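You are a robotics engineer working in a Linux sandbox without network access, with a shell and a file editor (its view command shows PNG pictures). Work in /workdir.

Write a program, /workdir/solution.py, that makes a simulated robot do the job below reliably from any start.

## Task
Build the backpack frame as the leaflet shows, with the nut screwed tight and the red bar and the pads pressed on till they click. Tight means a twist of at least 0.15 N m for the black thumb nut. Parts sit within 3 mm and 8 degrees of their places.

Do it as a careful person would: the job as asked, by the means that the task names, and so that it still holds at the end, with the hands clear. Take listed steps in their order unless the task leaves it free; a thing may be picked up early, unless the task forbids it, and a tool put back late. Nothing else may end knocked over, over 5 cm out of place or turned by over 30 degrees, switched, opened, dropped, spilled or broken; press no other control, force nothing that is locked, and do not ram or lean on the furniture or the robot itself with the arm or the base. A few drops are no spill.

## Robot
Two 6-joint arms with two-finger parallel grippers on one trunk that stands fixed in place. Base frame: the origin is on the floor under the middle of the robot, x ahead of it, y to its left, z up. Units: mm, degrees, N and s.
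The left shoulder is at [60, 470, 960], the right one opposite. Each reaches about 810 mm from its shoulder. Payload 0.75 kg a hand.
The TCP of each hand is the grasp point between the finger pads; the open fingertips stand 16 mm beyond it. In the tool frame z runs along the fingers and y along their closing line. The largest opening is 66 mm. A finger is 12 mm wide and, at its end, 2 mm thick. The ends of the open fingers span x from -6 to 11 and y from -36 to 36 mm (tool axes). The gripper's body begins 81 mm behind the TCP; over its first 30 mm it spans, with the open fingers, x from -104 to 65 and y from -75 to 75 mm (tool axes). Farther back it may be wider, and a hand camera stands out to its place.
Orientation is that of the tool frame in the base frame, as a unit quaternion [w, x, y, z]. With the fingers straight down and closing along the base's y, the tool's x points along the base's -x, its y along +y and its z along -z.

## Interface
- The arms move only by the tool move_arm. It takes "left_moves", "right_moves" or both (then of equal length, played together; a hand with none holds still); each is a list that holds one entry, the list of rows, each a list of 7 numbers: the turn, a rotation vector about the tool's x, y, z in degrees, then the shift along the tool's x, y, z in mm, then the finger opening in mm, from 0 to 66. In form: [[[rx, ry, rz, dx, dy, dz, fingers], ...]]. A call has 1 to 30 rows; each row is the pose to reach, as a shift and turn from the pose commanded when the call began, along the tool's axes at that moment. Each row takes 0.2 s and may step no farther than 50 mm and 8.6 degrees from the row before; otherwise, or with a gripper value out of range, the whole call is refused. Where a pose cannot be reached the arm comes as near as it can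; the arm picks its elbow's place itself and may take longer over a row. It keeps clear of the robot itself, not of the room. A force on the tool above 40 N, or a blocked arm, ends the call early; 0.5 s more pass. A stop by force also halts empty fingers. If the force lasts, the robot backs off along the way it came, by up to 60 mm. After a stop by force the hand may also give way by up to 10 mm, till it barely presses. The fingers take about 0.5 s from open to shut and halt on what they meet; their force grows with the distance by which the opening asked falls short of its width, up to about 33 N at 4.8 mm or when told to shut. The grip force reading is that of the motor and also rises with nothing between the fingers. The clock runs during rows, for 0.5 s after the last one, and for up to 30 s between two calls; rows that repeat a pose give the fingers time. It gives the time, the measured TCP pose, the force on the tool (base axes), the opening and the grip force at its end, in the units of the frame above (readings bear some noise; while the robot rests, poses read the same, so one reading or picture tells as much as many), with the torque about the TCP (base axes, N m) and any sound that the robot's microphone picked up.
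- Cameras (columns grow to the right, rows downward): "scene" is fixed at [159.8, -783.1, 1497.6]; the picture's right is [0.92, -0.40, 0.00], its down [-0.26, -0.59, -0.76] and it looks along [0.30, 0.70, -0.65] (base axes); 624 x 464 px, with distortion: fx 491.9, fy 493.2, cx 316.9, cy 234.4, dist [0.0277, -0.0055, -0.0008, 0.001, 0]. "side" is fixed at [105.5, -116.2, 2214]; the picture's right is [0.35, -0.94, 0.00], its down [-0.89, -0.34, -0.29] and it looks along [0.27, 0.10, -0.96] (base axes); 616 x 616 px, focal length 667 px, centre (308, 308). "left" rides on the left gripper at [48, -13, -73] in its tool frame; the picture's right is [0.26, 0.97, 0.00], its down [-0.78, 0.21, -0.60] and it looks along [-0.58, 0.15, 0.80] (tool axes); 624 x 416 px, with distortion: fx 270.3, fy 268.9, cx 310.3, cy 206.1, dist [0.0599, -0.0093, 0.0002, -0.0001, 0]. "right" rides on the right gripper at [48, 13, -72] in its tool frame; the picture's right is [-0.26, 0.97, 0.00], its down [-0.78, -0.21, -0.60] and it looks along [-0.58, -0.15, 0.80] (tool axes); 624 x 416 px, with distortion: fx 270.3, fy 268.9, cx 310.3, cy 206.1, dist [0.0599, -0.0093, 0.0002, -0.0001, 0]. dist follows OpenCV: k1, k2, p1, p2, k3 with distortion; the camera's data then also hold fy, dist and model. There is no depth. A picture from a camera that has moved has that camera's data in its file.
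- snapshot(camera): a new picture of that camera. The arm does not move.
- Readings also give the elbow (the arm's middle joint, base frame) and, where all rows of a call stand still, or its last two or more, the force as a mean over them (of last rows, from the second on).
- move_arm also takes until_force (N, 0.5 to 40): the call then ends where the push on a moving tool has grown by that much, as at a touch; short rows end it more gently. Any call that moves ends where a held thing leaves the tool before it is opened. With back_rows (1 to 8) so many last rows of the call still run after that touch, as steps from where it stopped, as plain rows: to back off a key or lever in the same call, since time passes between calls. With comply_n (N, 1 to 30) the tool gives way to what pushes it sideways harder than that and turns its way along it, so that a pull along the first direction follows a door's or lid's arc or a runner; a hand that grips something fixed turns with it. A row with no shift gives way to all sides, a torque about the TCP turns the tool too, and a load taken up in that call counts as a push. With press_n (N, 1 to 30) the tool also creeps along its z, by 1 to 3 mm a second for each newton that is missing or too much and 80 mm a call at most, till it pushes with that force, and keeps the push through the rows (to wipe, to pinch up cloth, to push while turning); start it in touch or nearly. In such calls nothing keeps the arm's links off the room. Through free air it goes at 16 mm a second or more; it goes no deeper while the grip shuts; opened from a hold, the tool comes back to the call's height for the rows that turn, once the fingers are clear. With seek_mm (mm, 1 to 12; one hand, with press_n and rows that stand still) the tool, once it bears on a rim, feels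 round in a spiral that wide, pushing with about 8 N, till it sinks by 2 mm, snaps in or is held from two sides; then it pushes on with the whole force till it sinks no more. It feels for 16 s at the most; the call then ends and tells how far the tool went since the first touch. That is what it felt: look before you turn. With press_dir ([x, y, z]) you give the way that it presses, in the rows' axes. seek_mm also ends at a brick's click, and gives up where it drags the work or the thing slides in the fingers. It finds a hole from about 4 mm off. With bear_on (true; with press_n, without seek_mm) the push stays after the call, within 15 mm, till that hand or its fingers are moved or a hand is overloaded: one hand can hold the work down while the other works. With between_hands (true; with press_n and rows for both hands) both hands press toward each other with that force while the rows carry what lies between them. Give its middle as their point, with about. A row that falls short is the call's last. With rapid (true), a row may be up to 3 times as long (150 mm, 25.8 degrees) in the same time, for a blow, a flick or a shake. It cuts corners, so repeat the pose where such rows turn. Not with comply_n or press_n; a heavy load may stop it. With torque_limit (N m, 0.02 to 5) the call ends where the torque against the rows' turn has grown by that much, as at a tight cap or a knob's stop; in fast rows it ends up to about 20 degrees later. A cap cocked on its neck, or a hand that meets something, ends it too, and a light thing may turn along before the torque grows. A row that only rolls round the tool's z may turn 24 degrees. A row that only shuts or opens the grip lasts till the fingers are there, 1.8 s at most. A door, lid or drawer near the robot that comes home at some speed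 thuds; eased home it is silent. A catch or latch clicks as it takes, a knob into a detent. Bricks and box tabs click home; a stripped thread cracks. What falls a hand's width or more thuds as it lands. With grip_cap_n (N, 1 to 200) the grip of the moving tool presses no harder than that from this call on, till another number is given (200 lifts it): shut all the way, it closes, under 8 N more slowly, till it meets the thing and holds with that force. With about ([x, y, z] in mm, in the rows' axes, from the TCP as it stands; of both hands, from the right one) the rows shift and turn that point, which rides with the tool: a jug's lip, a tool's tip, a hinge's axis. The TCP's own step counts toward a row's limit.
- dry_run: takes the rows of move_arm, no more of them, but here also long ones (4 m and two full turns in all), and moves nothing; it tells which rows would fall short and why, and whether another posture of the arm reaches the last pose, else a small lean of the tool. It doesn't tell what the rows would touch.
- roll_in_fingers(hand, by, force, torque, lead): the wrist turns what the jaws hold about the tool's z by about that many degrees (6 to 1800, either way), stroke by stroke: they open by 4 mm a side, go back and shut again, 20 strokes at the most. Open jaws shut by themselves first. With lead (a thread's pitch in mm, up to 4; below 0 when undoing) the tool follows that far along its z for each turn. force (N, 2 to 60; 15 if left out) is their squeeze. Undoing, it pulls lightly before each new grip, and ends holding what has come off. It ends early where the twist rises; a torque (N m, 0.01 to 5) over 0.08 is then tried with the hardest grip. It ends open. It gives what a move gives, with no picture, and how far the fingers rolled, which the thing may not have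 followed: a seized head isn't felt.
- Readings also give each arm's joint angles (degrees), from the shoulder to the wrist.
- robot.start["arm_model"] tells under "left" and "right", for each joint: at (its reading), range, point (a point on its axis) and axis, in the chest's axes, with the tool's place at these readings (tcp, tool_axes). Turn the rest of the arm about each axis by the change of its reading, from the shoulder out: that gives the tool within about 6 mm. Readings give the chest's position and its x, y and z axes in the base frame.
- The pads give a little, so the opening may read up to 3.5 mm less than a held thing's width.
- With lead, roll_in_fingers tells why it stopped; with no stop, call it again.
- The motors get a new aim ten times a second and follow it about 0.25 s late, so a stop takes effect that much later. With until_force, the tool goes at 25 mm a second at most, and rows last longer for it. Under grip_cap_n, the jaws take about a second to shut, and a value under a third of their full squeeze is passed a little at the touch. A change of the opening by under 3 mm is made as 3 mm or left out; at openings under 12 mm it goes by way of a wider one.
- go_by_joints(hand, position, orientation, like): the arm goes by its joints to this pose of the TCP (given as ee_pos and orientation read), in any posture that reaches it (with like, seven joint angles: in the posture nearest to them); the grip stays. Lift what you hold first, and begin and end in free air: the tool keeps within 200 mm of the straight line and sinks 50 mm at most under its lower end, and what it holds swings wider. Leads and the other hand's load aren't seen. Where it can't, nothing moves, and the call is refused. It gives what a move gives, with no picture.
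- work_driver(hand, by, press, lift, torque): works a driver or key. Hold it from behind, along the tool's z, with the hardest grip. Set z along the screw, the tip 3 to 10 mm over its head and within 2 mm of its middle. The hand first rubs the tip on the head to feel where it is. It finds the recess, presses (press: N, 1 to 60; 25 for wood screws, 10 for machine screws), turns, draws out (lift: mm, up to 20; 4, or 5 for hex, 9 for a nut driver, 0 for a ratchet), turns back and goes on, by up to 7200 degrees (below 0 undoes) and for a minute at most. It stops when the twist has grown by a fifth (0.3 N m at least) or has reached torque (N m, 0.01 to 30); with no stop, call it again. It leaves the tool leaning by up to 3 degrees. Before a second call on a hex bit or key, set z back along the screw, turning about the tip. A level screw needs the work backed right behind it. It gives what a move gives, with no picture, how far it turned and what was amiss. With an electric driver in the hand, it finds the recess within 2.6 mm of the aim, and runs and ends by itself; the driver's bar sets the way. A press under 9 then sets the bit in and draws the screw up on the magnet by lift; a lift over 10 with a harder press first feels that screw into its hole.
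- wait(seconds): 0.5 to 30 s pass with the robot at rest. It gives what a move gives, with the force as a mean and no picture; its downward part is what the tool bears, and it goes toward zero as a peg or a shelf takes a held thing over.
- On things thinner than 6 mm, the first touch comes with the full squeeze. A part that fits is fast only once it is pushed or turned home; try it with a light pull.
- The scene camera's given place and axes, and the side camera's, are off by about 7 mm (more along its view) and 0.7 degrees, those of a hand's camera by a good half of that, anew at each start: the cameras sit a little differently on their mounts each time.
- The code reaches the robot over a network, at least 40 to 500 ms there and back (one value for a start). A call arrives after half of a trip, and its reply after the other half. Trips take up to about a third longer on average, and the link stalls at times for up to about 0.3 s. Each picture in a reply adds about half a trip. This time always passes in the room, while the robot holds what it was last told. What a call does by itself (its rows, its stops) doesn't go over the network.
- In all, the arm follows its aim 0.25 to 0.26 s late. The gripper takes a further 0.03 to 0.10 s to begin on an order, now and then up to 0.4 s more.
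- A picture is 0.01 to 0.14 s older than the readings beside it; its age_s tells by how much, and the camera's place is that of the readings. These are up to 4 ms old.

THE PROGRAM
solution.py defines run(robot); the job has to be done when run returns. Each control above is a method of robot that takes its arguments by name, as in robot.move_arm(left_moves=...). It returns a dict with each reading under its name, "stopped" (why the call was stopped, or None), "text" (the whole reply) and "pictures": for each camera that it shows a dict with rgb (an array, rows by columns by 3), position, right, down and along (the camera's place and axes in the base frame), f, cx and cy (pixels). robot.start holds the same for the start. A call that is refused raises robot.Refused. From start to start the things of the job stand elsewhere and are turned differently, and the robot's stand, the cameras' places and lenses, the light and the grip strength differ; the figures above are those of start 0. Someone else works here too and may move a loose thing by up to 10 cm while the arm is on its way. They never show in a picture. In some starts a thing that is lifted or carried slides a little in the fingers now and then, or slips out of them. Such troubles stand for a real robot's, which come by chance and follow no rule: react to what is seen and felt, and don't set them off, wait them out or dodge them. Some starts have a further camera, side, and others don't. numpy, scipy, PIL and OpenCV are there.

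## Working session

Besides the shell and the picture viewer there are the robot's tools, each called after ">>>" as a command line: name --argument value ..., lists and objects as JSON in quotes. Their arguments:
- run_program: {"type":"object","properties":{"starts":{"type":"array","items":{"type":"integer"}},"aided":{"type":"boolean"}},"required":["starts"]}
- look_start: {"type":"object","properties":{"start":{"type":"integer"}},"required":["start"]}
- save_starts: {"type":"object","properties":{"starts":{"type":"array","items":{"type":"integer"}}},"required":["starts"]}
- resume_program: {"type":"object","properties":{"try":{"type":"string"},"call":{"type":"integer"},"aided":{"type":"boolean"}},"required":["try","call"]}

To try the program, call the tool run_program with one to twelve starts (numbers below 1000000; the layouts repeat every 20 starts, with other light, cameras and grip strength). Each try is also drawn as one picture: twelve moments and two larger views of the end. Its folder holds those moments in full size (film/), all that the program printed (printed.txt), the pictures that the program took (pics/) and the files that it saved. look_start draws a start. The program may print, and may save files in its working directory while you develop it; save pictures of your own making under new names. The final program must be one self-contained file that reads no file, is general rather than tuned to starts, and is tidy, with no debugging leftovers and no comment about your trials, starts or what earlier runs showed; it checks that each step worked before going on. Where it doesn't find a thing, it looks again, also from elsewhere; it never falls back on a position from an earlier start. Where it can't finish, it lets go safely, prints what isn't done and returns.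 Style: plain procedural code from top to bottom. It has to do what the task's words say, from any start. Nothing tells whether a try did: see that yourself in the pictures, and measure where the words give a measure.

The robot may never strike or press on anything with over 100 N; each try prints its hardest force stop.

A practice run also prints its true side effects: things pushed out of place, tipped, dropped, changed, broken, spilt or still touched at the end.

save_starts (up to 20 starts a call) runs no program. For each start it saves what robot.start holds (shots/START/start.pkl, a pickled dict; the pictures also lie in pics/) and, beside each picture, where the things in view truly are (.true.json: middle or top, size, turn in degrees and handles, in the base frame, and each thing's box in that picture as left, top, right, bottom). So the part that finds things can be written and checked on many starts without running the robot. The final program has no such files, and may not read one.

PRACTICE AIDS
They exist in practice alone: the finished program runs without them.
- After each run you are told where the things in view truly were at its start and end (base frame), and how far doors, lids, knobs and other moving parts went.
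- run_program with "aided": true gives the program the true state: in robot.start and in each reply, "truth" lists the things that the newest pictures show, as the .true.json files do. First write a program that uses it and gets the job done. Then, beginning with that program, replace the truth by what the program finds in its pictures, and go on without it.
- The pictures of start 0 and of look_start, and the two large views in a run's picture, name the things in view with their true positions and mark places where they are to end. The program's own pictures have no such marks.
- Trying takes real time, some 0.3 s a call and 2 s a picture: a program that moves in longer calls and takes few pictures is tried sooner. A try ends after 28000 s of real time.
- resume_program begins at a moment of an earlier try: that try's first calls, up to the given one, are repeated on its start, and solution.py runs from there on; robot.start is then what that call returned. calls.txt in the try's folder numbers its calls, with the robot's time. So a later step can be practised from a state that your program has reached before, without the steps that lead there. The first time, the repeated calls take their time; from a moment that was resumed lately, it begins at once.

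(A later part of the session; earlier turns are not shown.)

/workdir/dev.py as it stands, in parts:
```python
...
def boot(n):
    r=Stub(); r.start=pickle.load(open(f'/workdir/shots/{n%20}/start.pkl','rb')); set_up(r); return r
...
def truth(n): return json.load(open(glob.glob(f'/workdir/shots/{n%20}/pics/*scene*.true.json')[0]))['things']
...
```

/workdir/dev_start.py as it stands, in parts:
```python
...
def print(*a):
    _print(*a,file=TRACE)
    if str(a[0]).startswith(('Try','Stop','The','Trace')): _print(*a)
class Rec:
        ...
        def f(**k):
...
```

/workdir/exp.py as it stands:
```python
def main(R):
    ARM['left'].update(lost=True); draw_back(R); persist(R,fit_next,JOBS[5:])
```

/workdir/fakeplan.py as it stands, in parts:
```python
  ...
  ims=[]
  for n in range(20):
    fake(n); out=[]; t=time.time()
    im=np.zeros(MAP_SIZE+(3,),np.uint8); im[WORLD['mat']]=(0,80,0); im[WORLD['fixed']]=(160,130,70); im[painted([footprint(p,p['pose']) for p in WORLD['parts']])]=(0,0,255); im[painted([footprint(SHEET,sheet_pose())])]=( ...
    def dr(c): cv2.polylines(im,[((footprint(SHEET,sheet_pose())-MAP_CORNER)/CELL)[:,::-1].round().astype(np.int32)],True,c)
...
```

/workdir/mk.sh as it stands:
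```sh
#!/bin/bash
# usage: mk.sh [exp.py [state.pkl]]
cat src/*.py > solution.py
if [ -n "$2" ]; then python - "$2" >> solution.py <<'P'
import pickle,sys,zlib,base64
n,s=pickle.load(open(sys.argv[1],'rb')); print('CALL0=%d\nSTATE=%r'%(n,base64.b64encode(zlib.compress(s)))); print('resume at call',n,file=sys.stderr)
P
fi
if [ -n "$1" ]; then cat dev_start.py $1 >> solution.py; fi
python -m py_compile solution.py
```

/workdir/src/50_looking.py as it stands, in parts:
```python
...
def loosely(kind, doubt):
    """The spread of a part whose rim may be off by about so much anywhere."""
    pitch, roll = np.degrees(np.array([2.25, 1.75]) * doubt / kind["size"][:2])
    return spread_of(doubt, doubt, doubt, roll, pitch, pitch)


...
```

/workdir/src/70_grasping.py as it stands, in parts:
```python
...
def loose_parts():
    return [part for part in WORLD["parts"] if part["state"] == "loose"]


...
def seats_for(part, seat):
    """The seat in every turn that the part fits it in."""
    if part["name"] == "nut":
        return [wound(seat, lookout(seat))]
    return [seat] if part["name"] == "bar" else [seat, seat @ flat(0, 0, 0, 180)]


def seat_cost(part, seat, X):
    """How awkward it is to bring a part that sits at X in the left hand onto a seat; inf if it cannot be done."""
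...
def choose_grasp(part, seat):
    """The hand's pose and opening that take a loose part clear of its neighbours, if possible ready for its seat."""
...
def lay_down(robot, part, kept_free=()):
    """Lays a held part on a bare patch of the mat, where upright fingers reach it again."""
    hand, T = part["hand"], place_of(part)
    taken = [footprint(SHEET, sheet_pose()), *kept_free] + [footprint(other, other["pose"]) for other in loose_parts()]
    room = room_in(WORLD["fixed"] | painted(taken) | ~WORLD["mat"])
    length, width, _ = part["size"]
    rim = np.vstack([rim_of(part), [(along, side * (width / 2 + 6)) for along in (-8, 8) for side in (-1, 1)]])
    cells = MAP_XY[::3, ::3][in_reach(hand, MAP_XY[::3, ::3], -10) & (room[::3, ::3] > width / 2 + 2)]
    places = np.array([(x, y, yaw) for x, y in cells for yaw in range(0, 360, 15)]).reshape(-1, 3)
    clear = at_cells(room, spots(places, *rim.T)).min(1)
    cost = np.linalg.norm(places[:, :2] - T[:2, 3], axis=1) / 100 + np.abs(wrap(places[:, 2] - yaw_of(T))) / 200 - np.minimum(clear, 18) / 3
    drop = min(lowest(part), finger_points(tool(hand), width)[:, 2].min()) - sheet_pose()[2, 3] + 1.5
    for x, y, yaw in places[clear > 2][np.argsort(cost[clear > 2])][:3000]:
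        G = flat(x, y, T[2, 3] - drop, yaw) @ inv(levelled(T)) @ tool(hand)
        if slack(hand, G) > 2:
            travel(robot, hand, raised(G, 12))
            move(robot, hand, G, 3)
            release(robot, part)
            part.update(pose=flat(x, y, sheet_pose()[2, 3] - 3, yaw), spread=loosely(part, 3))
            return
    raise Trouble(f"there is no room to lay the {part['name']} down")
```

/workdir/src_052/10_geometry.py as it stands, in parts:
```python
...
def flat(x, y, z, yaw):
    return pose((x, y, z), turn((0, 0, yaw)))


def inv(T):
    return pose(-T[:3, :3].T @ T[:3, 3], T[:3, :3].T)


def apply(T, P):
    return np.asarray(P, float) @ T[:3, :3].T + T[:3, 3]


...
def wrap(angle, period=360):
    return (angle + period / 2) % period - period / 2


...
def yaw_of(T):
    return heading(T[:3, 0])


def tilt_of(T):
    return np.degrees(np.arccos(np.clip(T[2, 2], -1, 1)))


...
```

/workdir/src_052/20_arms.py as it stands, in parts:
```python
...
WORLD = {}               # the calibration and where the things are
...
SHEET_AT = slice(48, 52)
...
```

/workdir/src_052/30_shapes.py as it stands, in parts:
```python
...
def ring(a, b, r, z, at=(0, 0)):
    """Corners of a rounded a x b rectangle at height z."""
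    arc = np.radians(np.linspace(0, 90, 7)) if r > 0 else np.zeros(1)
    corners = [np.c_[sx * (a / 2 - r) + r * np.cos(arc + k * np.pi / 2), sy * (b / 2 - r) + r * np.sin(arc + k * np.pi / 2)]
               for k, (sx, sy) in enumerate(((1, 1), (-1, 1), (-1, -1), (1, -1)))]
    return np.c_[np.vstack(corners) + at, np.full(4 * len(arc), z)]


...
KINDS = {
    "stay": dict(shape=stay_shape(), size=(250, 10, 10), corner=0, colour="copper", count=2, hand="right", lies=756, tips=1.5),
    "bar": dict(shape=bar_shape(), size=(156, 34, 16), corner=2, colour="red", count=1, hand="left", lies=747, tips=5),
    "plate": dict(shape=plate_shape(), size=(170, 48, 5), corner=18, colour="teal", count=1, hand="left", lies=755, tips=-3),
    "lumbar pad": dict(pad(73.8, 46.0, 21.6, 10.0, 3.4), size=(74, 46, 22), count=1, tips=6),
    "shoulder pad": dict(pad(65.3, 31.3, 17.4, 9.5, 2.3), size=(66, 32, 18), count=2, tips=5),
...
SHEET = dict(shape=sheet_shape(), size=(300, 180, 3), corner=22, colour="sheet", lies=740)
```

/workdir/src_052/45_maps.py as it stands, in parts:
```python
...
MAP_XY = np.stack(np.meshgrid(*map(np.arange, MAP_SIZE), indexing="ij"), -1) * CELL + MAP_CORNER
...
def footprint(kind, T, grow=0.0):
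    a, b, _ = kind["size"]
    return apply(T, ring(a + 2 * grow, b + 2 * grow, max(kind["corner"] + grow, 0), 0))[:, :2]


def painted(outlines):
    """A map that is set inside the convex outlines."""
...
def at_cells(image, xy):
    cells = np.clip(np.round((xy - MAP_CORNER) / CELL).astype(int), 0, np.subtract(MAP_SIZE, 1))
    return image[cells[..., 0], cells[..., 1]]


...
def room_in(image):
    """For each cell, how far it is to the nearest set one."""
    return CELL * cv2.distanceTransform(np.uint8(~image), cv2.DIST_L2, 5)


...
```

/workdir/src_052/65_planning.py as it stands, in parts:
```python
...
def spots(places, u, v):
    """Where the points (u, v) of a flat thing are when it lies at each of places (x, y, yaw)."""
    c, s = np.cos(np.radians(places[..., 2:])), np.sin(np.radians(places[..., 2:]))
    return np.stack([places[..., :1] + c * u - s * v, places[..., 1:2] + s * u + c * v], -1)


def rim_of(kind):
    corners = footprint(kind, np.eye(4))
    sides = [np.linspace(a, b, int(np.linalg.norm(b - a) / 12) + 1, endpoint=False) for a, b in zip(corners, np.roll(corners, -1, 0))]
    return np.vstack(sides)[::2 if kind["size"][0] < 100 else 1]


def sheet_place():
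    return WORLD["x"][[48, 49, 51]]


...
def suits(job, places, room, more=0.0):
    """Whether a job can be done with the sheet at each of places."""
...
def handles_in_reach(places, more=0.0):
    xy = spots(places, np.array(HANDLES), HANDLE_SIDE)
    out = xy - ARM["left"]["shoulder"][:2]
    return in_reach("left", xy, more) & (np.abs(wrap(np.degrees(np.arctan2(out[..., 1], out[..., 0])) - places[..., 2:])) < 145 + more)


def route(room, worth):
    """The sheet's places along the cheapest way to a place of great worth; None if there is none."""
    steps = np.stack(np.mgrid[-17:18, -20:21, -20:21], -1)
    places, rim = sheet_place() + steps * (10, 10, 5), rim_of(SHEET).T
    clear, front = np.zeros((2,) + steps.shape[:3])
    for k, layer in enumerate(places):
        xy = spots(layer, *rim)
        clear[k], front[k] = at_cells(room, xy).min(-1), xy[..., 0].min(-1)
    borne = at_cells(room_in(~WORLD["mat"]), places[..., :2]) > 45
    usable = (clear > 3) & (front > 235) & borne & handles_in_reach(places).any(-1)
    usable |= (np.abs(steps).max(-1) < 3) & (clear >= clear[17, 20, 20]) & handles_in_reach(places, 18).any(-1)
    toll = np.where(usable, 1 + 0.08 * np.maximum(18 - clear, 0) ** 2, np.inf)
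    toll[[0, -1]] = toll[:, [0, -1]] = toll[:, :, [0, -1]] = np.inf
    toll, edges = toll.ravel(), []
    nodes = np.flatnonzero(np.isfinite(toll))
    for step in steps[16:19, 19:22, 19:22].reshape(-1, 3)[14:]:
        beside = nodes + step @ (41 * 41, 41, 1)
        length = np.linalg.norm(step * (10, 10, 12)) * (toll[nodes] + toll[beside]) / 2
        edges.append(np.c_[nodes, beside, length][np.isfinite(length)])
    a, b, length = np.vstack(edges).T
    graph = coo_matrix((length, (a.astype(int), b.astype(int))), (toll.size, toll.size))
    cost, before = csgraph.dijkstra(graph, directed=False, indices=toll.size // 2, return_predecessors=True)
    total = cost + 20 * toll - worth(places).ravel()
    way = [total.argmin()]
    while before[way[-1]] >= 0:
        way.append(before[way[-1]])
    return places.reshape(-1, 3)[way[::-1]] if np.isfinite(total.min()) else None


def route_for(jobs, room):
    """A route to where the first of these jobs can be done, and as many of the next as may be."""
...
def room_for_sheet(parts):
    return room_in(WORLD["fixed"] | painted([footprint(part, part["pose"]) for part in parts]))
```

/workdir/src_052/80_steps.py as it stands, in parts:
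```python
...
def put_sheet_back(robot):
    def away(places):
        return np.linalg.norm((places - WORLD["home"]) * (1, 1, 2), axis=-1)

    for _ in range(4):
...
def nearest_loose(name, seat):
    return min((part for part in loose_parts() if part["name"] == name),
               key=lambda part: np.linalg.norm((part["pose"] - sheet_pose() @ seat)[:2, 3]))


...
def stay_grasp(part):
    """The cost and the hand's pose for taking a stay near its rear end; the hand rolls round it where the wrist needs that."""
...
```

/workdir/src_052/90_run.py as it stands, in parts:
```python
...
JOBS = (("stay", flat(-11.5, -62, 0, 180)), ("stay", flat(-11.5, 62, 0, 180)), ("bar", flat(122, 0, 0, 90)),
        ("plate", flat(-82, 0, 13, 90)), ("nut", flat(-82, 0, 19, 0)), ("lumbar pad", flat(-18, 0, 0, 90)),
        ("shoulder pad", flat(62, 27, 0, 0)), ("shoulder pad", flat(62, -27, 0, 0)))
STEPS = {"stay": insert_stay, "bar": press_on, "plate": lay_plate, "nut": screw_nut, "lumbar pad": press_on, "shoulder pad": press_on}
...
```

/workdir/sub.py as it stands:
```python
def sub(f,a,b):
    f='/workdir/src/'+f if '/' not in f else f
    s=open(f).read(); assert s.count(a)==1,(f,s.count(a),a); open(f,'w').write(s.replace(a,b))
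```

```bash
cd /workdir && cat dev.py | head -50; sed -n 1,40p runs/053_start179/printed.txt
```

```text
import glob,pickle,sys,time,ll,json
for f in sorted(glob.glob('/workdir/src/*.py')): exec(compile(open(f).read(),f,'exec'))
np.set_printoptions(suppress=True,linewidth=180,precision=2,floatmode='fixed',sign=' ')
class Stub: pass
def boot(n):
    r=Stub(); r.start=pickle.load(open(f'/workdir/shots/{n%20}/start.pkl','rb')); set_up(r); return r
_refine=refine
def refine(view,shape,T,spread,others,x):
    r=_refine(view,shape,T,spread,others,x)
    if r:
        o=outline(view,shape,r['T'],others)
        if len(o['P']): off,q=find_edges(view,o,2); r.update(o=o,r=off,q=q)
    return r
def draw(view,res,im=None,k=1):
    if im is None: im=cv2.resize((255*(view['rgb']/255.)**0.7).astype(np.uint8),None,fx=k,fy=k,interpolation=cv2.INTER_CUBIC)
    if res is None: return im
    o=res['o'] if 'o' in res else res['_o'](); uv=project(view,apply(res['T'],o['P']))
    for p,r,q in zip(uv,res['r'],res['q']):
        c=(0,255,0) if abs(r)<1 and q>.3 else (255,0,0)
        cv2.circle(im,(int((p[0]+.5)*k*8-4),int((p[1]+.5)*k*8-4)),int(5+2*k),c,-1,cv2.LINE_AA,3)
    return im
def truth(n): return json.load(open(glob.glob(f'/workdir/shots/{n%20}/pics/*scene*.true.json')[0]))['things']
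def replay(run):
    """views of a recorded run, with the final calibration"""
    L=pickle.load(open(f'/workdir/runs/{run}/log.pkl','rb')); V=[]
    for n,name,k,rep,st in L:
        if name=='snapshot':
            W,A=pickle.loads(st); WORLD.update(W); ARM.update(A); [p.update(KINDS[p['name']]) for p in WORLD['parts']]; v=view_from(k['camera'],rep['pictures'][k['camera']]); v['n']=n; v['state']=st; v['truth']=rep.get('truth'); V.append(v)
    return V
def at(v):
    W,A=pickle.loads(v['state']); WORLD.update(W); ARM.update(A); ARM[v['hand']]['read']=v['q']; [p.update(KINDS[p['name']]) for p in WORLD['parts']]
def bright(v): return (255*np.clip(v['rgb']/np.percentile(v['rgb'],99.5),0,1)**.8).astype(np.uint8)
def crop(v,f,k=4,r=50,T=None):
    im=draw(v,f,k=k); c=np.clip(project(v,(f['T'] if T is None else T)[:3,3]).astype(int),0,(623,415))
    im=np.pad(im,((r*k,r*k),(r*k,r*k),(0,0)))
    return im[c[1]*k:(c[1]+2*r)*k,c[0]*k:(c[0]+2*r)*k]
Trying again: the plate did not drop over its key
The frame is built.
```

```bash
cd /workdir && cat > fakeplan2.py <<'P'
exec(open('dev.py').read())
def fake(n,home):
    boot(n); th=truth(n); WORLD['parts']=[]
    s0=[t for t in th if 'frame sheet' in t['name']][0]['centre']; d=np.array([home[0]-s0[0],home[1]-s0[1],0]); s=s0+d
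    WORLD['x'][SHEET_AT]=s[0],s[1],743.5,-90; WORLD['home']=sheet_place()
    X=MAP_XY[...,0]-s[0]; Y=MAP_XY[...,1]-s[1]
    mat=(X>-185)&(Y<465)&(Y>-575); B=[]
    N={'frame stay':'stay','teal hip plate':'plate','red top bar':'bar','black thumb nut':'nut','shoulder pad':'shoulder pad','lumbar pad':'lumbar pad'}
    for t in th:
        c=t['centre']+d
        if t['name'] in N:
            k=N[t['name']]; K=KINDS[k]; yaw=t['yaw']+(0 if k in('shoulder pad','nut') else 90)
            WORLD['parts'].append(dict(K,name=k,state='loose',pose=flat(*c[:2],c[2]-K['size'][2]/2,yaw),spread=loosely(K,2),misses=[]))
        if t['name']=='pad board': B.append(apply(flat(*c,t['yaw']),ring(180,310,0,0)))
    st=[p for p in WORLD['parts'] if p['name']=='stay']; B.append(apply(flat(*(st[0]['pose']+st[1]['pose'])[:3,3]/2,yaw_of(st[0]['pose'])),ring(290,130,0,0)))
    boards=painted(B); WORLD.update({'mat':mat,'by boards':room_in(boards)<6,'fixed':boards|((X>(120 if s0[0]>560 else 175))&(abs(Y)<215))})
    return s0
for home in eval(sys.argv[1]):
  for n in eval(sys.argv[2]):
    s0=fake(n,home); out=[]; t=time.time()
    try:
      for k,job in enumerate(JOBS):
        for it in range(8):
            room=room_for_sheet(loose_parts())
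            if suits(job,sheet_place(),room_for_sheet([p for p in loose_parts() if p['name']!='stay']),10): break
            P=route_for(JOBS[k:],room)
            if P is None:
                P=route_for(JOBS[k:],room_for_sheet([]))
                if P is None: out.append('IMPOSSIBLE '+job[0]); break
                r=room_in(painted(list(spots(P,*footprint(SHEET,np.eye(4),12).T))))
                p=min(loose_parts(),key=lambda p: at_cells(r,footprint(p,p['pose'])).mean()); out.append('ASIDE '+p['name']); p['pose'][:2,3]=500,WORLD['home'][1]+430; continue
            runs=np.cumprod(handles_in_reach(P,18),0).sum(0); P=P[:runs.max()]
            WORLD['x'][[48,49,51]]=P[-1]; out.append('%s:%s'%(job[0][:4],P[-1].round().astype(int).tolist()))
        p=nearest_loose(*job)
        if job[0]!='stay':
            G,o=choose_grasp(p,job[1]); X=inv(G)@p['pose']; c=min(seat_cost(p,w,X) for w in seats_for(p,job[1]))
            if c>3: out.append('[%s lean%d c%.1f]'%(job[0],180-tilt_of(G),c))
        elif min(stay_grasp(dict(p,pose=p['pose']@flat(0,0,0,y)))[0] for y in (0,180))==np.inf: out.append('STAYFAR')
        p.update(state='fitted',pose=job[1])
    except Trouble as e: out.append('TROUBLE '+str(e))
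    print(home,n,s0[:2],' '.join(out),'%.1fs'%(time.time()-t),flush=True)
P
timeout 560 python fakeplan2.py "[(570,-20),(570,130),(470,130),(420,30),(520,-70),(520,180),(620,80)]" "[0,5,7,13,15,18]"
```

```text
(570, -20) 0 [520.0, 30.0] stay:[530, -10, -110] bar:[490, 10, -135] bar:[520, 60, -175] plat:[430, 30, -100] shou:[470, 60, -175] 1.5s
(570, -20) 5 [570.0, 80.0] stay:[530, -20, -105] bar:[450, -20, -145] bar:[520, 60, -180] plat:[430, -20, -105] lumb:[440, 30, -25] IMPOSSIBLE shoulder pad IMPOSSIBLE shoulder pad 3.1s
(570, -20) 7 [470.0, -20.0] stay:[530, -20, -105] bar:[450, -20, -145] bar:[520, 60, -180] plat:[430, -20, -105] lumb:[440, 30, -25] IMPOSSIBLE shoulder pad IMPOSSIBLE shoulder pad 3.1s
(570, -20) 13 [520.0, -20.0] stay:[520, -20, -110] ASIDE lumbar pad ASIDE bar bar:[450, -20, -145] bar:[520, 60, -180] plat:[430, -20, -105] lumb:[440, 30, -25] IMPOSSIBLE shoulder pad IMPOSSIBLE shoulder pad 4.6s
(570, -20) 15 [520.0, 130.0] stay:[530, 0, -110] bar:[480, 0, -140] bar:[520, 60, -180] plat:[430, 20, -95] shou:[470, 60, -175] 1.6s
(570, -20) 18 [520.0, 130.0] stay:[520, -30, -105] ASIDE nut ASIDE lumbar pad bar:[450, -20, -145] bar:[520, 60, -180] plat:[430, -20, -105] lumb:[440, 30, -25] IMPOSSIBLE shoulder pad IMPOSSIBLE shoulder pad 4.6s
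(570, 130) 0 [520.0, 30.0] stay:[500, 60, -115] bar:[490, 150, -125] 0.8s
(570, 130) 5 [570.0, 80.0] stay:[530, 90, -100] stay:[500, 80, -120] bar:[430, 160, -90] shou:[450, 140, -90] 1.3s
(570, 130) 7 [470.0, -20.0] stay:[530, 90, -100] stay:[510, 70, -120] bar:[430, 160, -90] shou:[450, 140, -90] 1.3s
(570, 130) 13 [520.0, -20.0] stay:[500, 60, -115] bar:[490, 130, -125] shou:[480, 130, -130] 1.0s
(570, 130) 15 [520.0, 130.0] stay:[500, 60, -115] bar:[490, 150, -125] 0.8s
(570, 130) 18 [520.0, 130.0] stay:[480, 70, -110] bar:[510, 120, -135] plat:[480, 130, -145] 1.0s
(470, 130) 0 [520.0, 30.0] stay:[430, 120, -110] 0.5s
(470, 130) 5 [570.0, 80.0] stay:[430, 120, -110] 0.5s
(470, 130) 7 [470.0, -20.0] stay:[430, 120, -110] 0.5s
(470, 130) 13 [520.0, -20.0] stay:[470, 120, -95] stay:[430, 120, -110] 0.8s
(470, 130) 15 [520.0, 130.0] stay:[430, 130, -115] 0.5s
(470, 130) 18 [520.0, 130.0] stay:[430, 110, -115] 0.5s
(420, 30) 0 [520.0, 30.0] bar:[400, 60, -135] 0.5s
(420, 30) 5 [570.0, 80.0] stay:[420, 50, -90] IMPOSSIBLE bar [bar lean0 cinf] IMPOSSIBLE shoulder pad shou:[390, 50, -90] 2.1s
(420, 30) 7 [470.0, -20.0] bar:[410, 50, -150] TROUBLE the shoulder pad is out of reach 0.4s
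(420, 30) 13 [520.0, -20.0] stay:[410, 30, -95] bar:[410, 50, -150] 0.8s
(420, 30) 15 [520.0, 130.0] bar:[410, 60, -140] 0.4s
(420, 30) 18 [520.0, 130.0] bar:[410, 50, -150] 0.4s
(520, -70) 0 [520.0, 30.0] bar:[440, -30, -145] bar:[470, 0, -175] plat:[380, -10, -95] shou:[420, 20, -175] 1.2s
(520, -70) 5 [570.0, 80.0] stay:[500, -50, -90] bar:[410, -50, -150] bar:[470, 0, -175] plat:[400, -70, -125] plat:[390, -60, -100] lumb:[410, -50, -150] lumb:[390, 20, -180] shou:[410, 10, -180] 2.1s
(520, -70) 7 [470.0, -20.0] bar:[410, -50, -150] bar:[470, 0, -175] plat:[400, -70, -125] plat:[390, -60, -100] lumb:[410, -50, -150] lumb:[390, 20, -180] shou:[410, 10, -180] 1.8s
(520, -70) 13 [520.0, -20.0] stay:[510, -70, -95] ASIDE lumbar pad ASIDE bar bar:[410, -50, -150] bar:[470, 0, -175] plat:[400, -70, -125] plat:[390, -60, -100] lumb:[410, -50, -150] lumb:[390, 20, -180] shou:[410, 10, -180] 3.6s
(520, -70) 15 [520.0, 130.0] bar:[410, -50, -145] bar:[470, 0, -175] plat:[380, -50, -115] lumb:[410, 40, -180] 1.2s
(520, -70) 18 [520.0, 130.0] ASIDE nut ASIDE lumbar pad bar:[410, -50, -150] bar:[470, 0, -175] plat:[400, -70, -125] plat:[390, -60, -100] lumb:[410, -50, -150] lumb:[390, 20, -180] shou:[410, 10, -180] 3.3s
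(520, 180) 0 [520.0, 30.0] stay:[470, 130, -90] stay:[430, 120, -110] 0.8s
(520, 180) 5 [570.0, 80.0] stay:[470, 140, -100] stay:[430, 130, -115] 0.8s
(520, 180) 7 [470.0, -20.0] stay:[470, 140, -100] stay:[430, 130, -115] 0.8s
(520, 180) 13 [520.0, -20.0] stay:[480, 130, -95] stay:[440, 120, -115] 0.7s
(520, 180) 15 [520.0, 130.0] stay:[470, 130, -95] stay:[430, 120, -110] 0.7s
(520, 180) 18 [520.0, 130.0] stay:[480, 130, -95] stay:[440, 120, -115] 0.8s
(620, 80) 0 [520.0, 30.0] stay:[530, 40, -120] bar:[570, 120, -155] plat:[500, 110, -125] shou:[530, 140, -160] 1.2s
(620, 80) 5 [570.0, 80.0] stay:[530, 40, -120] bar:[570, 120, -155] plat:[480, 80, -120] shou:[520, 110, -170] 1.3s
(620, 80) 7 [470.0, -20.0] stay:[530, 40, -120] bar:[580, 130, -165] plat:[480, 80, -120] shou:[520, 110, -170] 1.3s
(620, 80) 13 [520.0, -20.0] stay:[530, 40, -120] bar:[580, 130, -165] plat:[480, 80, -105] shou:[520, 110, -170] 1.3s
(620, 80) 15 [520.0, 130.0] stay:[530, 40, -120] bar:[570, 120, -155] plat:[480, 110, -135] shou:[530, 130, -165] 1.2s
(620, 80) 18 [520.0, 130.0] stay:[530, 40, -120] bar:[580, 130, -165] plat:[480, 30, -105] lumb:[480, 60, -35] shou:[480, 140, 0] IMPOSSIBLE shoulder pad 1.7s
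```

```bash
cd /workdir && cat > fp3.py <<'P'
s=open('fakeplan2.py').read()
s=s.replace("for home in eval(sys.argv[1]):\n  for n in eval(sys.argv[2]):\n    s0=fake(n,home)","for n in range(20):\n  for home in [[t for t in truth(n) if 'frame sheet' in t['name']][0]['centre'][:2]]:\n    s0=fake(n,home)")
exec(s)
P
python fp3.py | sed 's/ [0-9.]*s$//' > v/plan_a.txt; python - <<'P'
from sub import sub
sub('65_planning.py','''    steps = np.stack(np.mgrid[-17:18, -20:21, -20:21], -1)
    places, rim = sheet_place() + steps * (10, 10, 5), rim_of(SHEET).T
''','''    steps = np.stack(np.mgrid[-17:18, -20:21, -33:34], -1)
    places, rim = sheet_place() + steps * (10, 10, 5), rim_of(SHEET).T
''')
sub('65_planning.py','''(clear >= clear[17, 20, 20])''','''(clear >= clear.flat[clear.size // 2])''')
sub('65_planning.py','''    for step in steps[16:19, 19:22, 19:22].reshape(-1, 3)[14:]:
        beside = nodes + step @ (41 * 41, 41, 1)
''','''    for step in steps[np.abs(steps).max(-1) == 1][13:]:
        beside = nodes + step @ clear.strides // clear.itemsize
''')
P
python fp3.py > v/plan_b0.txt; sed 's/ [0-9.]*s$//' v/plan_b0.txt > v/plan_b.txt; diff v/plan_a.txt v/plan_b.txt; cat v/plan_b0.txt;  timeout 400 python fakeplan2.py "[(570,-20),(620,80),(570,30),(520,-70)]" "[0,5,7,13,18]"
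```

```text
[520.0, 30.0] 0 [520.0, 30.0] stay:[500, 40, -110] bar:[480, 70, -145] plat:[430, 70, -145] 1.5s
[520.0, 30.0] 1 [520.0, 30.0] stay:[500, 30, -105] bar:[470, 50, -150] plat:[430, 40, -135] shou:[430, 60, -155] 1.9s
[470.0, 30.0] 2 [470.0, 30.0] stay:[460, 30, -95] bar:[420, 60, -145] 1.1s
[520.0, 30.0] 3 [520.0, 30.0] stay:[500, 30, -105] bar:[500, 70, -150] plat:[430, 70, -150] 1.5s
[520.0, -20.0] 4 [520.0, -20.0] stay:[500, -20, -95] bar:[450, -20, -145] bar:[480, 10, -170] plat:[400, -70, -125] plat:[380, -70, -100] ASIDE lumbar pad lumb:[410, 10, -165] lumb:[410, 40, -180] 3.6s
[570.0, 80.0] 5 [570.0, 80.0] stay:[510, 50, -115] bar:[520, 60, -175] plat:[450, 90, -145] shou:[480, 90, -145] 1.8s
[520.0, 80.0] 6 [520.0, 80.0] stay:[490, 60, -110] bar:[460, 100, -140] 1.3s
[470.0, -20.0] 7 [470.0, -20.0] bar:[450, -20, -145] bar:[440, 10, -160] plat:[370, -20, -110] shou:[400, 20, -165] 1.8s
[570.0, 80.0] 8 [570.0, 80.0] stay:[540, 80, -105] stay:[510, 80, -125] bar:[520, 80, -175] plat:[450, 90, -145] shou:[480, 90, -145] 2.5s
[470.0, 30.0] 9 [470.0, 30.0] stay:[420, 20, -105] bar:[420, 60, -150] 1.1s
[470.0, 30.0] 10 [470.0, 30.0] stay:[460, 30, -95] bar:[420, 60, -150] 1.1s
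[470.0, 80.0] 11 [470.0, 80.0] stay:[400, 90, -115] 0.7s
[470.0, 30.0] 12 [470.0, 30.0] stay:[460, 30, -95] bar:[420, 60, -150] 1.1s
[520.0, -20.0] 13 [520.0, -20.0] stay:[480, -20, -90] bar:[440, -30, -145] bar:[480, 20, -165] plat:[380, -20, -85] shou:[420, 30, -170] 2.3s
[570.0, 30.0] 14 [570.0, 30.0] stay:[550, 30, -105] stay:[520, 30, -125] bar:[520, 60, -175] plat:[430, 20, -95] [nut lean10 cinf] shou:[470, 70, -170] 2.4s
[520.0, 130.0] 15 [520.0, 130.0] stay:[510, 110, -100] stay:[460, 120, -125] 1.2s
[470.0, 30.0] 16 [470.0, 30.0] stay:[460, 30, -95] bar:[420, 70, -155] 1.1s
[520.0, 30.0] 17 [520.0, 30.0] stay:[500, 30, -105] bar:[500, 70, -150] plat:[430, 70, -150] 1.5s
[520.0, 130.0] 18 [520.0, 130.0] stay:[450, 90, -105] bar:[440, 110, -120] 1.2s
[520.0, 80.0] 19 [520.0, 80.0] stay:[490, 60, -110] bar:[460, 100, -140] 1.1s
(570, -20) 0 [520.0, 30.0] stay:[530, -10, -110] bar:[490, 10, -135] bar:[520, 60, -175] plat:[430, 30, -100] shou:[470, 60, -175] 2.4s
(570, -20) 5 [570.0, 80.0] stay:[530, -20, -105] bar:[450, -20, -145] bar:[520, 60, -180] plat:[430, -20, -105] lumb:[440, 30, -25] shou:[440, -20, -145] shou:[460, 40, -180] 3.0s
(570, -20) 7 [470.0, -20.0] stay:[530, -20, -105] bar:[450, -20, -145] bar:[520, 60, -180] plat:[430, -20, -105] lumb:[440, 30, -25] shou:[440, -20, -145] shou:[460, 40, -180] 3.1s
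(570, -20) 13 [520.0, -20.0] stay:[520, -20, -110] ASIDE lumbar pad ASIDE bar bar:[450, -20, -145] bar:[520, 60, -180] plat:[430, -20, -105] lumb:[440, 30, -25] shou:[440, -20, -145] shou:[460, 40, -180] 5.0s
(570, -20) 18 [520.0, 130.0] stay:[520, -30, -105] ASIDE nut ASIDE lumbar pad bar:[450, -20, -145] bar:[520, 60, -180] plat:[430, -20, -105] lumb:[440, 30, -25] shou:[440, -20, -145] shou:[460, 40, -180] 5.1s
(620, 80) 0 [520.0, 30.0] stay:[530, 40, -120] bar:[570, 120, -155] plat:[500, 110, -125] shou:[530, 140, -160] 2.0s
(620, 80) 5 [570.0, 80.0] stay:[530, 40, -120] bar:[570, 120, -155] plat:[480, 80, -120] shou:[520, 110, -170] 2.1s
(620, 80) 7 [470.0, -20.0] stay:[530, 40, -120] bar:[580, 130, -165] plat:[480, 80, -120] shou:[520, 110, -170] 2.0s
(620, 80) 13 [520.0, -20.0] stay:[530, 40, -120] bar:[580, 130, -165] plat:[480, 80, -105] shou:[520, 110, -170] 2.2s
(620, 80) 18 [520.0, 130.0] stay:[530, 40, -120] bar:[580, 130, -165] plat:[480, 30, -105] lumb:[480, 60, -35] shou:[480, 70, -150] shou:[520, 110, -170] 2.8s
(570, 30) 0 [520.0, 30.0] stay:[520, 20, -110] bar:[520, 40, -135] bar:[520, 80, -155] plat:[430, 80, -155] shou:[470, 80, -170] 2.4s
(570, 30) 5 [570.0, 80.0] stay:[520, 20, -110] bar:[510, 30, -135] bar:[520, 60, -175] plat:[430, 40, -135] shou:[470, 70, -170] 2.4s
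(570, 30) 7 [470.0, -20.0] stay:[520, 20, -110] bar:[510, 30, -135] bar:[530, 60, -165] plat:[430, 40, -135] shou:[470, 70, -170] 2.4s
(570, 30) 13 [520.0, -20.0] stay:[520, 20, -110] bar:[500, 20, -135] bar:[530, 60, -165] plat:[430, 30, -105] shou:[470, 70, -170] 2.5s
(570, 30) 18 [520.0, 130.0] stay:[530, 0, -110] bar:[490, 10, -135] bar:[530, 60, -165] plat:[430, -20, -105] lumb:[430, 50, -170] shou:[460, 50, -180] 2.6s
(520, -70) 0 [520.0, 30.0] bar:[440, -30, -145] bar:[470, 0, -175] plat:[380, -10, -95] shou:[420, 20, -175] 1.8s
(520, -70) 5 [570.0, 80.0] stay:[500, -50, -90] bar:[410, -50, -150] bar:[470, 0, -175] plat:[400, -70, -125] plat:[390, -60, -100] lumb:[410, -50, -150] lumb:[390, 20, -180] shou:[410, 10, -180] 3.3s
(520, -70) 7 [470.0, -20.0] bar:[410, -50, -150] bar:[470, 0, -175] plat:[400, -70, -125] plat:[390, -60, -100] lumb:[410, -50, -150] lumb:[390, 20, -180] shou:[410, 10, -180] 2.9s
(520, -70) 13 [520.0, -20.0] stay:[510, -70, -95] ASIDE lumbar pad ASIDE bar bar:[410, -50, -150] bar:[470, 0, -175] plat:[400, -70, -125] plat:[390, -60, -100] lumb:[410, -50, -150] lumb:[390, 20, -180] shou:[410, 10, -180] 5.6s
(520, -70) 18 [520.0, 130.0] ASIDE nut ASIDE lumbar pad bar:[410, -50, -150] bar:[470, 0, -175] plat:[400, -70, -125] plat:[390, -60, -100] lumb:[410, -50, -150] lumb:[390, 20, -180] shou:[410, 10, -180] 5.0s
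```

```bash
cd /workdir && python - <<'P'
from sub import sub
sub('80_steps.py','''        return np.linalg.norm((places - WORLD["home"]) * (1, 1, 2), axis=-1)
''','''        x, y, yaw = np.moveaxis(places - WORLD["home"], -1, 0)
        return np.sqrt(x ** 2 + y ** 2 + (2 * wrap(yaw)) ** 2)
''')
sub('70_grasping.py','''    length, width, _ = part["size"]
    rim = np.vstack(''','''    width = part["size"][1]
    rim = np.vstack(''')
P
for r in runs/0[2-5]*; do [ -f $r/trace.txt ] && ! grep -q "Trying a drop" $r/trace.txt && grep -H "not where it was\|slipped out\|search sheet" $r/trace.txt | cut -c6-120; done | sed 's/trace.txt:Trying again: //' | uniq -c | tail -70
```

```text
      1 025_start20/the stay slipped out of the fingers
      4 025_start20/the stay is not where it was
      1 025_start23/the stay slipped out of the fingers
      1 025_start23/trace.txt:  search sheet
      1 025_start23/the stay slipped out of the fingers
      1 025_start25/trace.txt:  search sheet
      1 025_start28/the sheet is not where it was
      1 025_start28/trace.txt:  search sheet
      1 025_start28/the sheet is not where it was
      1 025_start28/trace.txt:  search sheet
      1 025_start28/the shoulder pad is not where it was
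      1 025_start29/the stay slipped out of the fingers
      1 028_start23/the bar is not where it was
      1 028_start29/the stay slipped out of the fingers
      1 028_start29/the sheet is not where it was
      1 028_start29/trace.txt:  search sheet
      1 035_start61/the shoulder pad is not where it was
      1 035_start66/trace.txt:  search sheet
      1 035_start66/the bar is not where it was
      1 035_start66/the plate is not where it was
      1 035_start66/the nut is not where it was
      1 035_start66/the lumbar pad is not where it was
      2 035_start66/the shoulder pad is not where it was
      1 035_start73/trace.txt:  search sheet
      1 039_start74/trace.txt:  search sheet
      1 042_start78/trace.txt:  search sheet
      1 042_start81/the shoulder pad is not where it was
      1 042_start84/the nut is not where it was
      1 042_start85/the nut is not where it was
      1 044_start81/the shoulder pad is not where it was
      1 045_start86/trace.txt:  search sheet
      1 045_start86/the bar slipped out of the fingers
      1 045_start87/the nut is not where it was
      1 045_start89/trace.txt:  search sheet
      1 045_start93/trace.txt:  search sheet
      1 048_start160/the bar is not where it was
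      1 048_start95/the shoulder pad slipped out of the fingers
      1 048_start98/trace.txt:  search sheet
      1 048_start98/the plate slipped out of the fingers
      1 050_start162/the shoulder pad is not where it was
      1 050_start163/the plate slipped out of the fingers
      1 050_start166/trace.txt:  search sheet
      1 050_start166/the nut is not where it was
      1 050_start167/the bar is not where it was
      1 053_start178/trace.txt:  search sheet
      1 053_start193/the nut is not where it was
```

```bash
cd /workdir && cat > shift.py <<'P'
DONE=set()
def shifted(f):
    def g(robot,name,seat):
        global RNG
        if 'RNG' not in globals(): RNG=np.random.default_rng(int(R.start['pictures']['left']['rgb'][::9,::9].sum()))
        if WORLD['job'] not in DONE:
            DONE.add(WORLD['job']); a=RNG.random()*6.283; r=RNG.uniform(20,100); d=np.array([r*np.cos(a),r*np.sin(a),RNG.uniform(-20,20)])
            WORLD['x'][[48,49,51]]+=d; print('Trying a false belief',name,d)
        return f(robot,name,seat)
    return g
for k in STEPS: STEPS[k]=shifted(STEPS[k])
P
./mk.sh shift.py
```

```text
(no output)
```

>>> run_program --starts '[184,187,194,195]' --aided true

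```text
start 184: the program ran to its end; ended at 235 s after 115 calls; force stops 0; side effects: none; picture: runs/054_start184/film.png
truly, at the start (base frame, mm): frame stay middle [575.0, -406.0, 761.0], turned 115.0 degrees; frame stay middle [600.0, -460.0, 761.0], turned 115.0 degrees; teal hip plate middle [580.0, 300.0, 758.0], turned -90.0 degrees; red top bar middle [585.0, 215.0, 756.0], turned -90.0 degrees; black thumb nut middle [468.0, 193.0, 754.0], turned 90.0 degrees; shoulder pad middle [449.0, 335.0, 757.0], turned 113.0 degrees; shoulder pad middle [355.0, 360.0, 754.0], turned -53.0 degrees; lumbar pad middle [373.0, 142.0, 756.0], turned -175.0 degrees; pad board middle [520.0, 255.0, 748.0], turned -90.0 degrees; backpack frame sheet middle [520.0, -20.0, 755.0], turned -90.0 degrees
truly, at the end (base frame, mm): frame stay middle [455.0, 6.0, 749.0], turned 171.0 degrees; frame stay middle [583.0, -326.0, 745.0], turned 120.0 degrees; teal hip plate middle [580.0, 300.0, 758.0], turned -90.0 degrees; red top bar middle [585.0, 215.0, 756.0], turned -90.0 degrees; black thumb nut middle [468.0, 193.0, 754.0], turned 90.0 degrees; shoulder pad middle [449.0, 335.0, 757.0], turned 113.0 degrees; shoulder pad middle [355.0, 360.0, 754.0], turned -53.0 degrees; lumbar pad middle [373.0, 142.0, 756.0], turned -175.0 degrees; pad board middle [520.0, 255.0, 748.0], turned -90.0 degrees; stay board middle [588.0, -434.0, 750.0], turned -65.0 degrees
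Trying a false belief stay [-1.1 43.6  7.6]
Trying a false belief stay [ 58.0  53.8 -15.7]
Trying again: the sheet lies too far off for this grip
Stopped, as the sheet cannot be brought to where the stay can be fitted. Not done: stay, bar, plate, nut, lumbar pad, shoulder pad, shoulder pad.

start 187: the program ran to its end; ended at 508 s after 230 calls; force stops 0; side effects: none; picture: runs/054_start187/film.png
truly, at the start (base frame, mm): frame stay middle [484.0, -422.0, 761.0], turned 90.0 degrees; frame stay middle [484.0, -482.0, 761.0], turned 90.0 degrees; teal hip plate middle [530.0, 300.0, 758.0], turned -90.0 degrees; red top bar middle [535.0, 215.0, 756.0], turned -90.0 degrees; black thumb nut middle [418.0, 193.0, 754.0], turned 90.0 degrees; shoulder pad middle [398.0, 303.0, 757.0], turned -90.0 degrees; shoulder pad middle [306.0, 375.0, 749.0], turned 45.0 degrees; lumbar pad middle [350.0, 208.0, 759.0], turned 0.0 degrees; pad board middle [470.0, 255.0, 748.0], turned -90.0 degrees; backpack frame sheet middle [470.0, -20.0, 755.0], turned -90.0 degrees
truly, at the end (base frame, mm): frame stay middle [300.0, -13.0, 749.0], turned 165.0 degrees; frame stay middle [420.0, -45.0, 749.0], turned 165.0 degrees; teal hip plate middle [436.0, 85.0, 760.0], turned 75.0 degrees; red top bar middle [326.0, -156.0, 752.0], turned -104.0 degrees; black thumb nut middle [418.0, 193.0, 754.0], turned 90.0 degrees; shoulder pad middle [398.0, 303.0, 757.0], turned -90.0 degrees; shoulder pad middle [306.0, 375.0, 749.0], turned 45.0 degrees; lumbar pad middle [350.0, 208.0, 759.0], turned 0.0 degrees; stay board middle [484.0, -451.0, 750.0], turned -90.0 degrees; pad board middle [470.0, 255.0, 748.0], turned -90.0 degrees; backpack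 frame sheet middle [357.0, -38.0, 755.0], turned -105.0 degrees; teal cord lock barrel middle [610.0, -745.0, 764.0], turned -90.0 degrees
Trying a false belief stay [ -5.2 -52.8 -12.1]
Trying again: the sheet is not where it was
Trying a false belief stay [-10.3  44.2   4.3]
Trying a false belief bar [ 20.3 -18.9  -1.2]
Trying a false belief plate [ 19.7 -69.3  -3.8]
Trying again: the sheet is not where it was
Stopped, as the frame sheet was not found. Not done: plate, nut, lumbar pad, shoulder pad, shoulder pad.

start 194: the program ran to its end; ended at 544 s after 315 calls; force stops 0; side effects: none; picture: runs/054_start194/film.png
truly, at the start (base frame, mm): frame stay middle [569.0, -334.0, 761.0], turned 75.0 degrees; frame stay middle [554.0, -393.0, 761.0], turned 75.0 degrees; teal hip plate middle [630.0, 350.0, 758.0], turned -90.0 degrees; red top bar middle [524.0, 283.0, 756.0], turned 92.0 degrees; black thumb nut middle [626.0, 211.0, 752.0], turned 82.0 degrees; shoulder pad middle [498.0, 353.0, 757.0], turned -90.0 degrees; shoulder pad middle [497.0, 432.0, 749.0], turned -15.0 degrees; lumbar pad middle [417.0, 210.0, 757.0], turned -105.0 degrees; pad board middle [570.0, 305.0, 748.0], turned -90.0 degrees; backpack frame sheet middle [570.0, 30.0, 755.0], turned -90.0 degrees
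truly, at the end (base frame, mm): frame stay middle [366.0, 11.0, 749.0], turned -171.0 degrees; frame stay middle [488.0, 31.0, 749.0], turned -171.0 degrees; teal hip plate middle [526.0, 149.0, 755.0], turned -91.0 degrees; red top bar middle [447.0, -111.0, 752.0], turned -81.0 degrees; black thumb nut middle [627.0, 211.0, 752.0], turned 82.0 degrees; shoulder pad middle [498.0, 353.0, 757.0], turned -90.0 degrees; shoulder pad middle [497.0, 432.0, 749.0], turned -15.0 degrees; lumbar pad middle [417.0, 210.0, 757.0], turned -105.0 degrees; stay board middle [561.0, -365.0, 750.0], turned -105.0 degrees; pad board middle [570.0, 305.0, 748.0], turned -90.0 degrees; backpack frame sheet middle [428.0, 9.0, 755.0], turned -81.0 degrees
Trying a false belief stay [-20.8  22.3 -17.4]
Trying a false belief stay [-59.3   2.4  11.6]
Trying again: the sheet is not where it was
Trying a false belief bar [ 29.4 -12.2   3.9]
Trying again: the sheet is not where it was
Trying again: the bar did not click
Trying again: the bar did not click
Trying again: the bar does not go on from this grip
Trying a false belief plate [-70.4 -37.2 -11.6]
Trying again: the sheet is not where it was
Stopped, as the frame sheet was not found. Not done: plate, nut, lumbar pad, shoulder pad, shoulder pad.

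start 195: the program ran to its end; ended at 425 s after 209 calls; force stops 0; side effects: none; picture: runs/054_start195/film.png
truly, at the start (base frame, mm): frame stay middle [551.0, -286.0, 761.0], turned 66.0 degrees; frame stay middle [526.0, -340.0, 761.0], turned 66.0 degrees; teal hip plate middle [588.0, 471.0, 758.0], turned -91.0 degrees; red top bar middle [592.0, 386.0, 756.0], turned -91.0 degrees; black thumb nut middle [507.0, 331.0, 752.0], turned -142.0 degrees; shoulder pad middle [456.0, 476.0, 757.0], turned -91.0 degrees; shoulder pad middle [377.0, 467.0, 757.0], turned 163.0 degrees; lumbar pad middle [407.0, 381.0, 759.0], turned -1.0 degrees; backpack frame sheet middle [520.0, 130.0, 755.0], turned -90.0 degrees; pad board middle [528.0, 427.0, 748.0], turned -91.0 degrees
truly, at the end (base frame, mm): frame stay middle [417.0, 161.0, 749.0], turned 151.0 degrees; frame stay middle [525.0, 101.0, 749.0], turned 151.0 degrees; teal hip plate middle [588.0, 471.0, 758.0], turned -91.0 degrees; red top bar middle [395.0, 174.0, 752.0], turned 151.0 degrees; black thumb nut middle [507.0, 331.0, 752.0], turned -142.0 degrees; shoulder pad middle [456.0, 476.0, 757.0], turned -91.0 degrees; shoulder pad middle [377.0, 467.0, 757.0], turned 163.0 degrees; lumbar pad middle [407.0, 381.0, 759.0], turned -1.0 degrees; pad board middle [528.0, 427.0, 748.0], turned -91.0 degrees; stay board middle [538.0, -314.0, 750.0], turned -114.0 degrees; backpack frame sheet middle [466.0, 121.0, 755.0], turned -119.0 degrees; teal cord lock barrel middle [660.0, -595.0, 764.0], turned -90.0 degrees; red cord lock barrel middle [720.0, -595.0, 764.0], turned -90.0 degrees; barrel block middle [720.0, -595.0, 746.0], turned -90.0 degrees
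Trying a false belief stay [ -5.4 -72.9   2.5]
Trying again: the sheet is not where it was
Trying a false belief stay [-89.9  29.9  -7.2]
Trying again: the sheet is not where it was
Trying a false belief bar [ 46.0 -34.8 -11.5]
Trying again: the sheet is not where it was
Stopped, as the frame sheet was not found. Not done: bar, plate, nut, lumbar pad, shoulder pad, shoulder pad.
Trying again: the left arm stopped short
Trying again: the left arm stopped short
```

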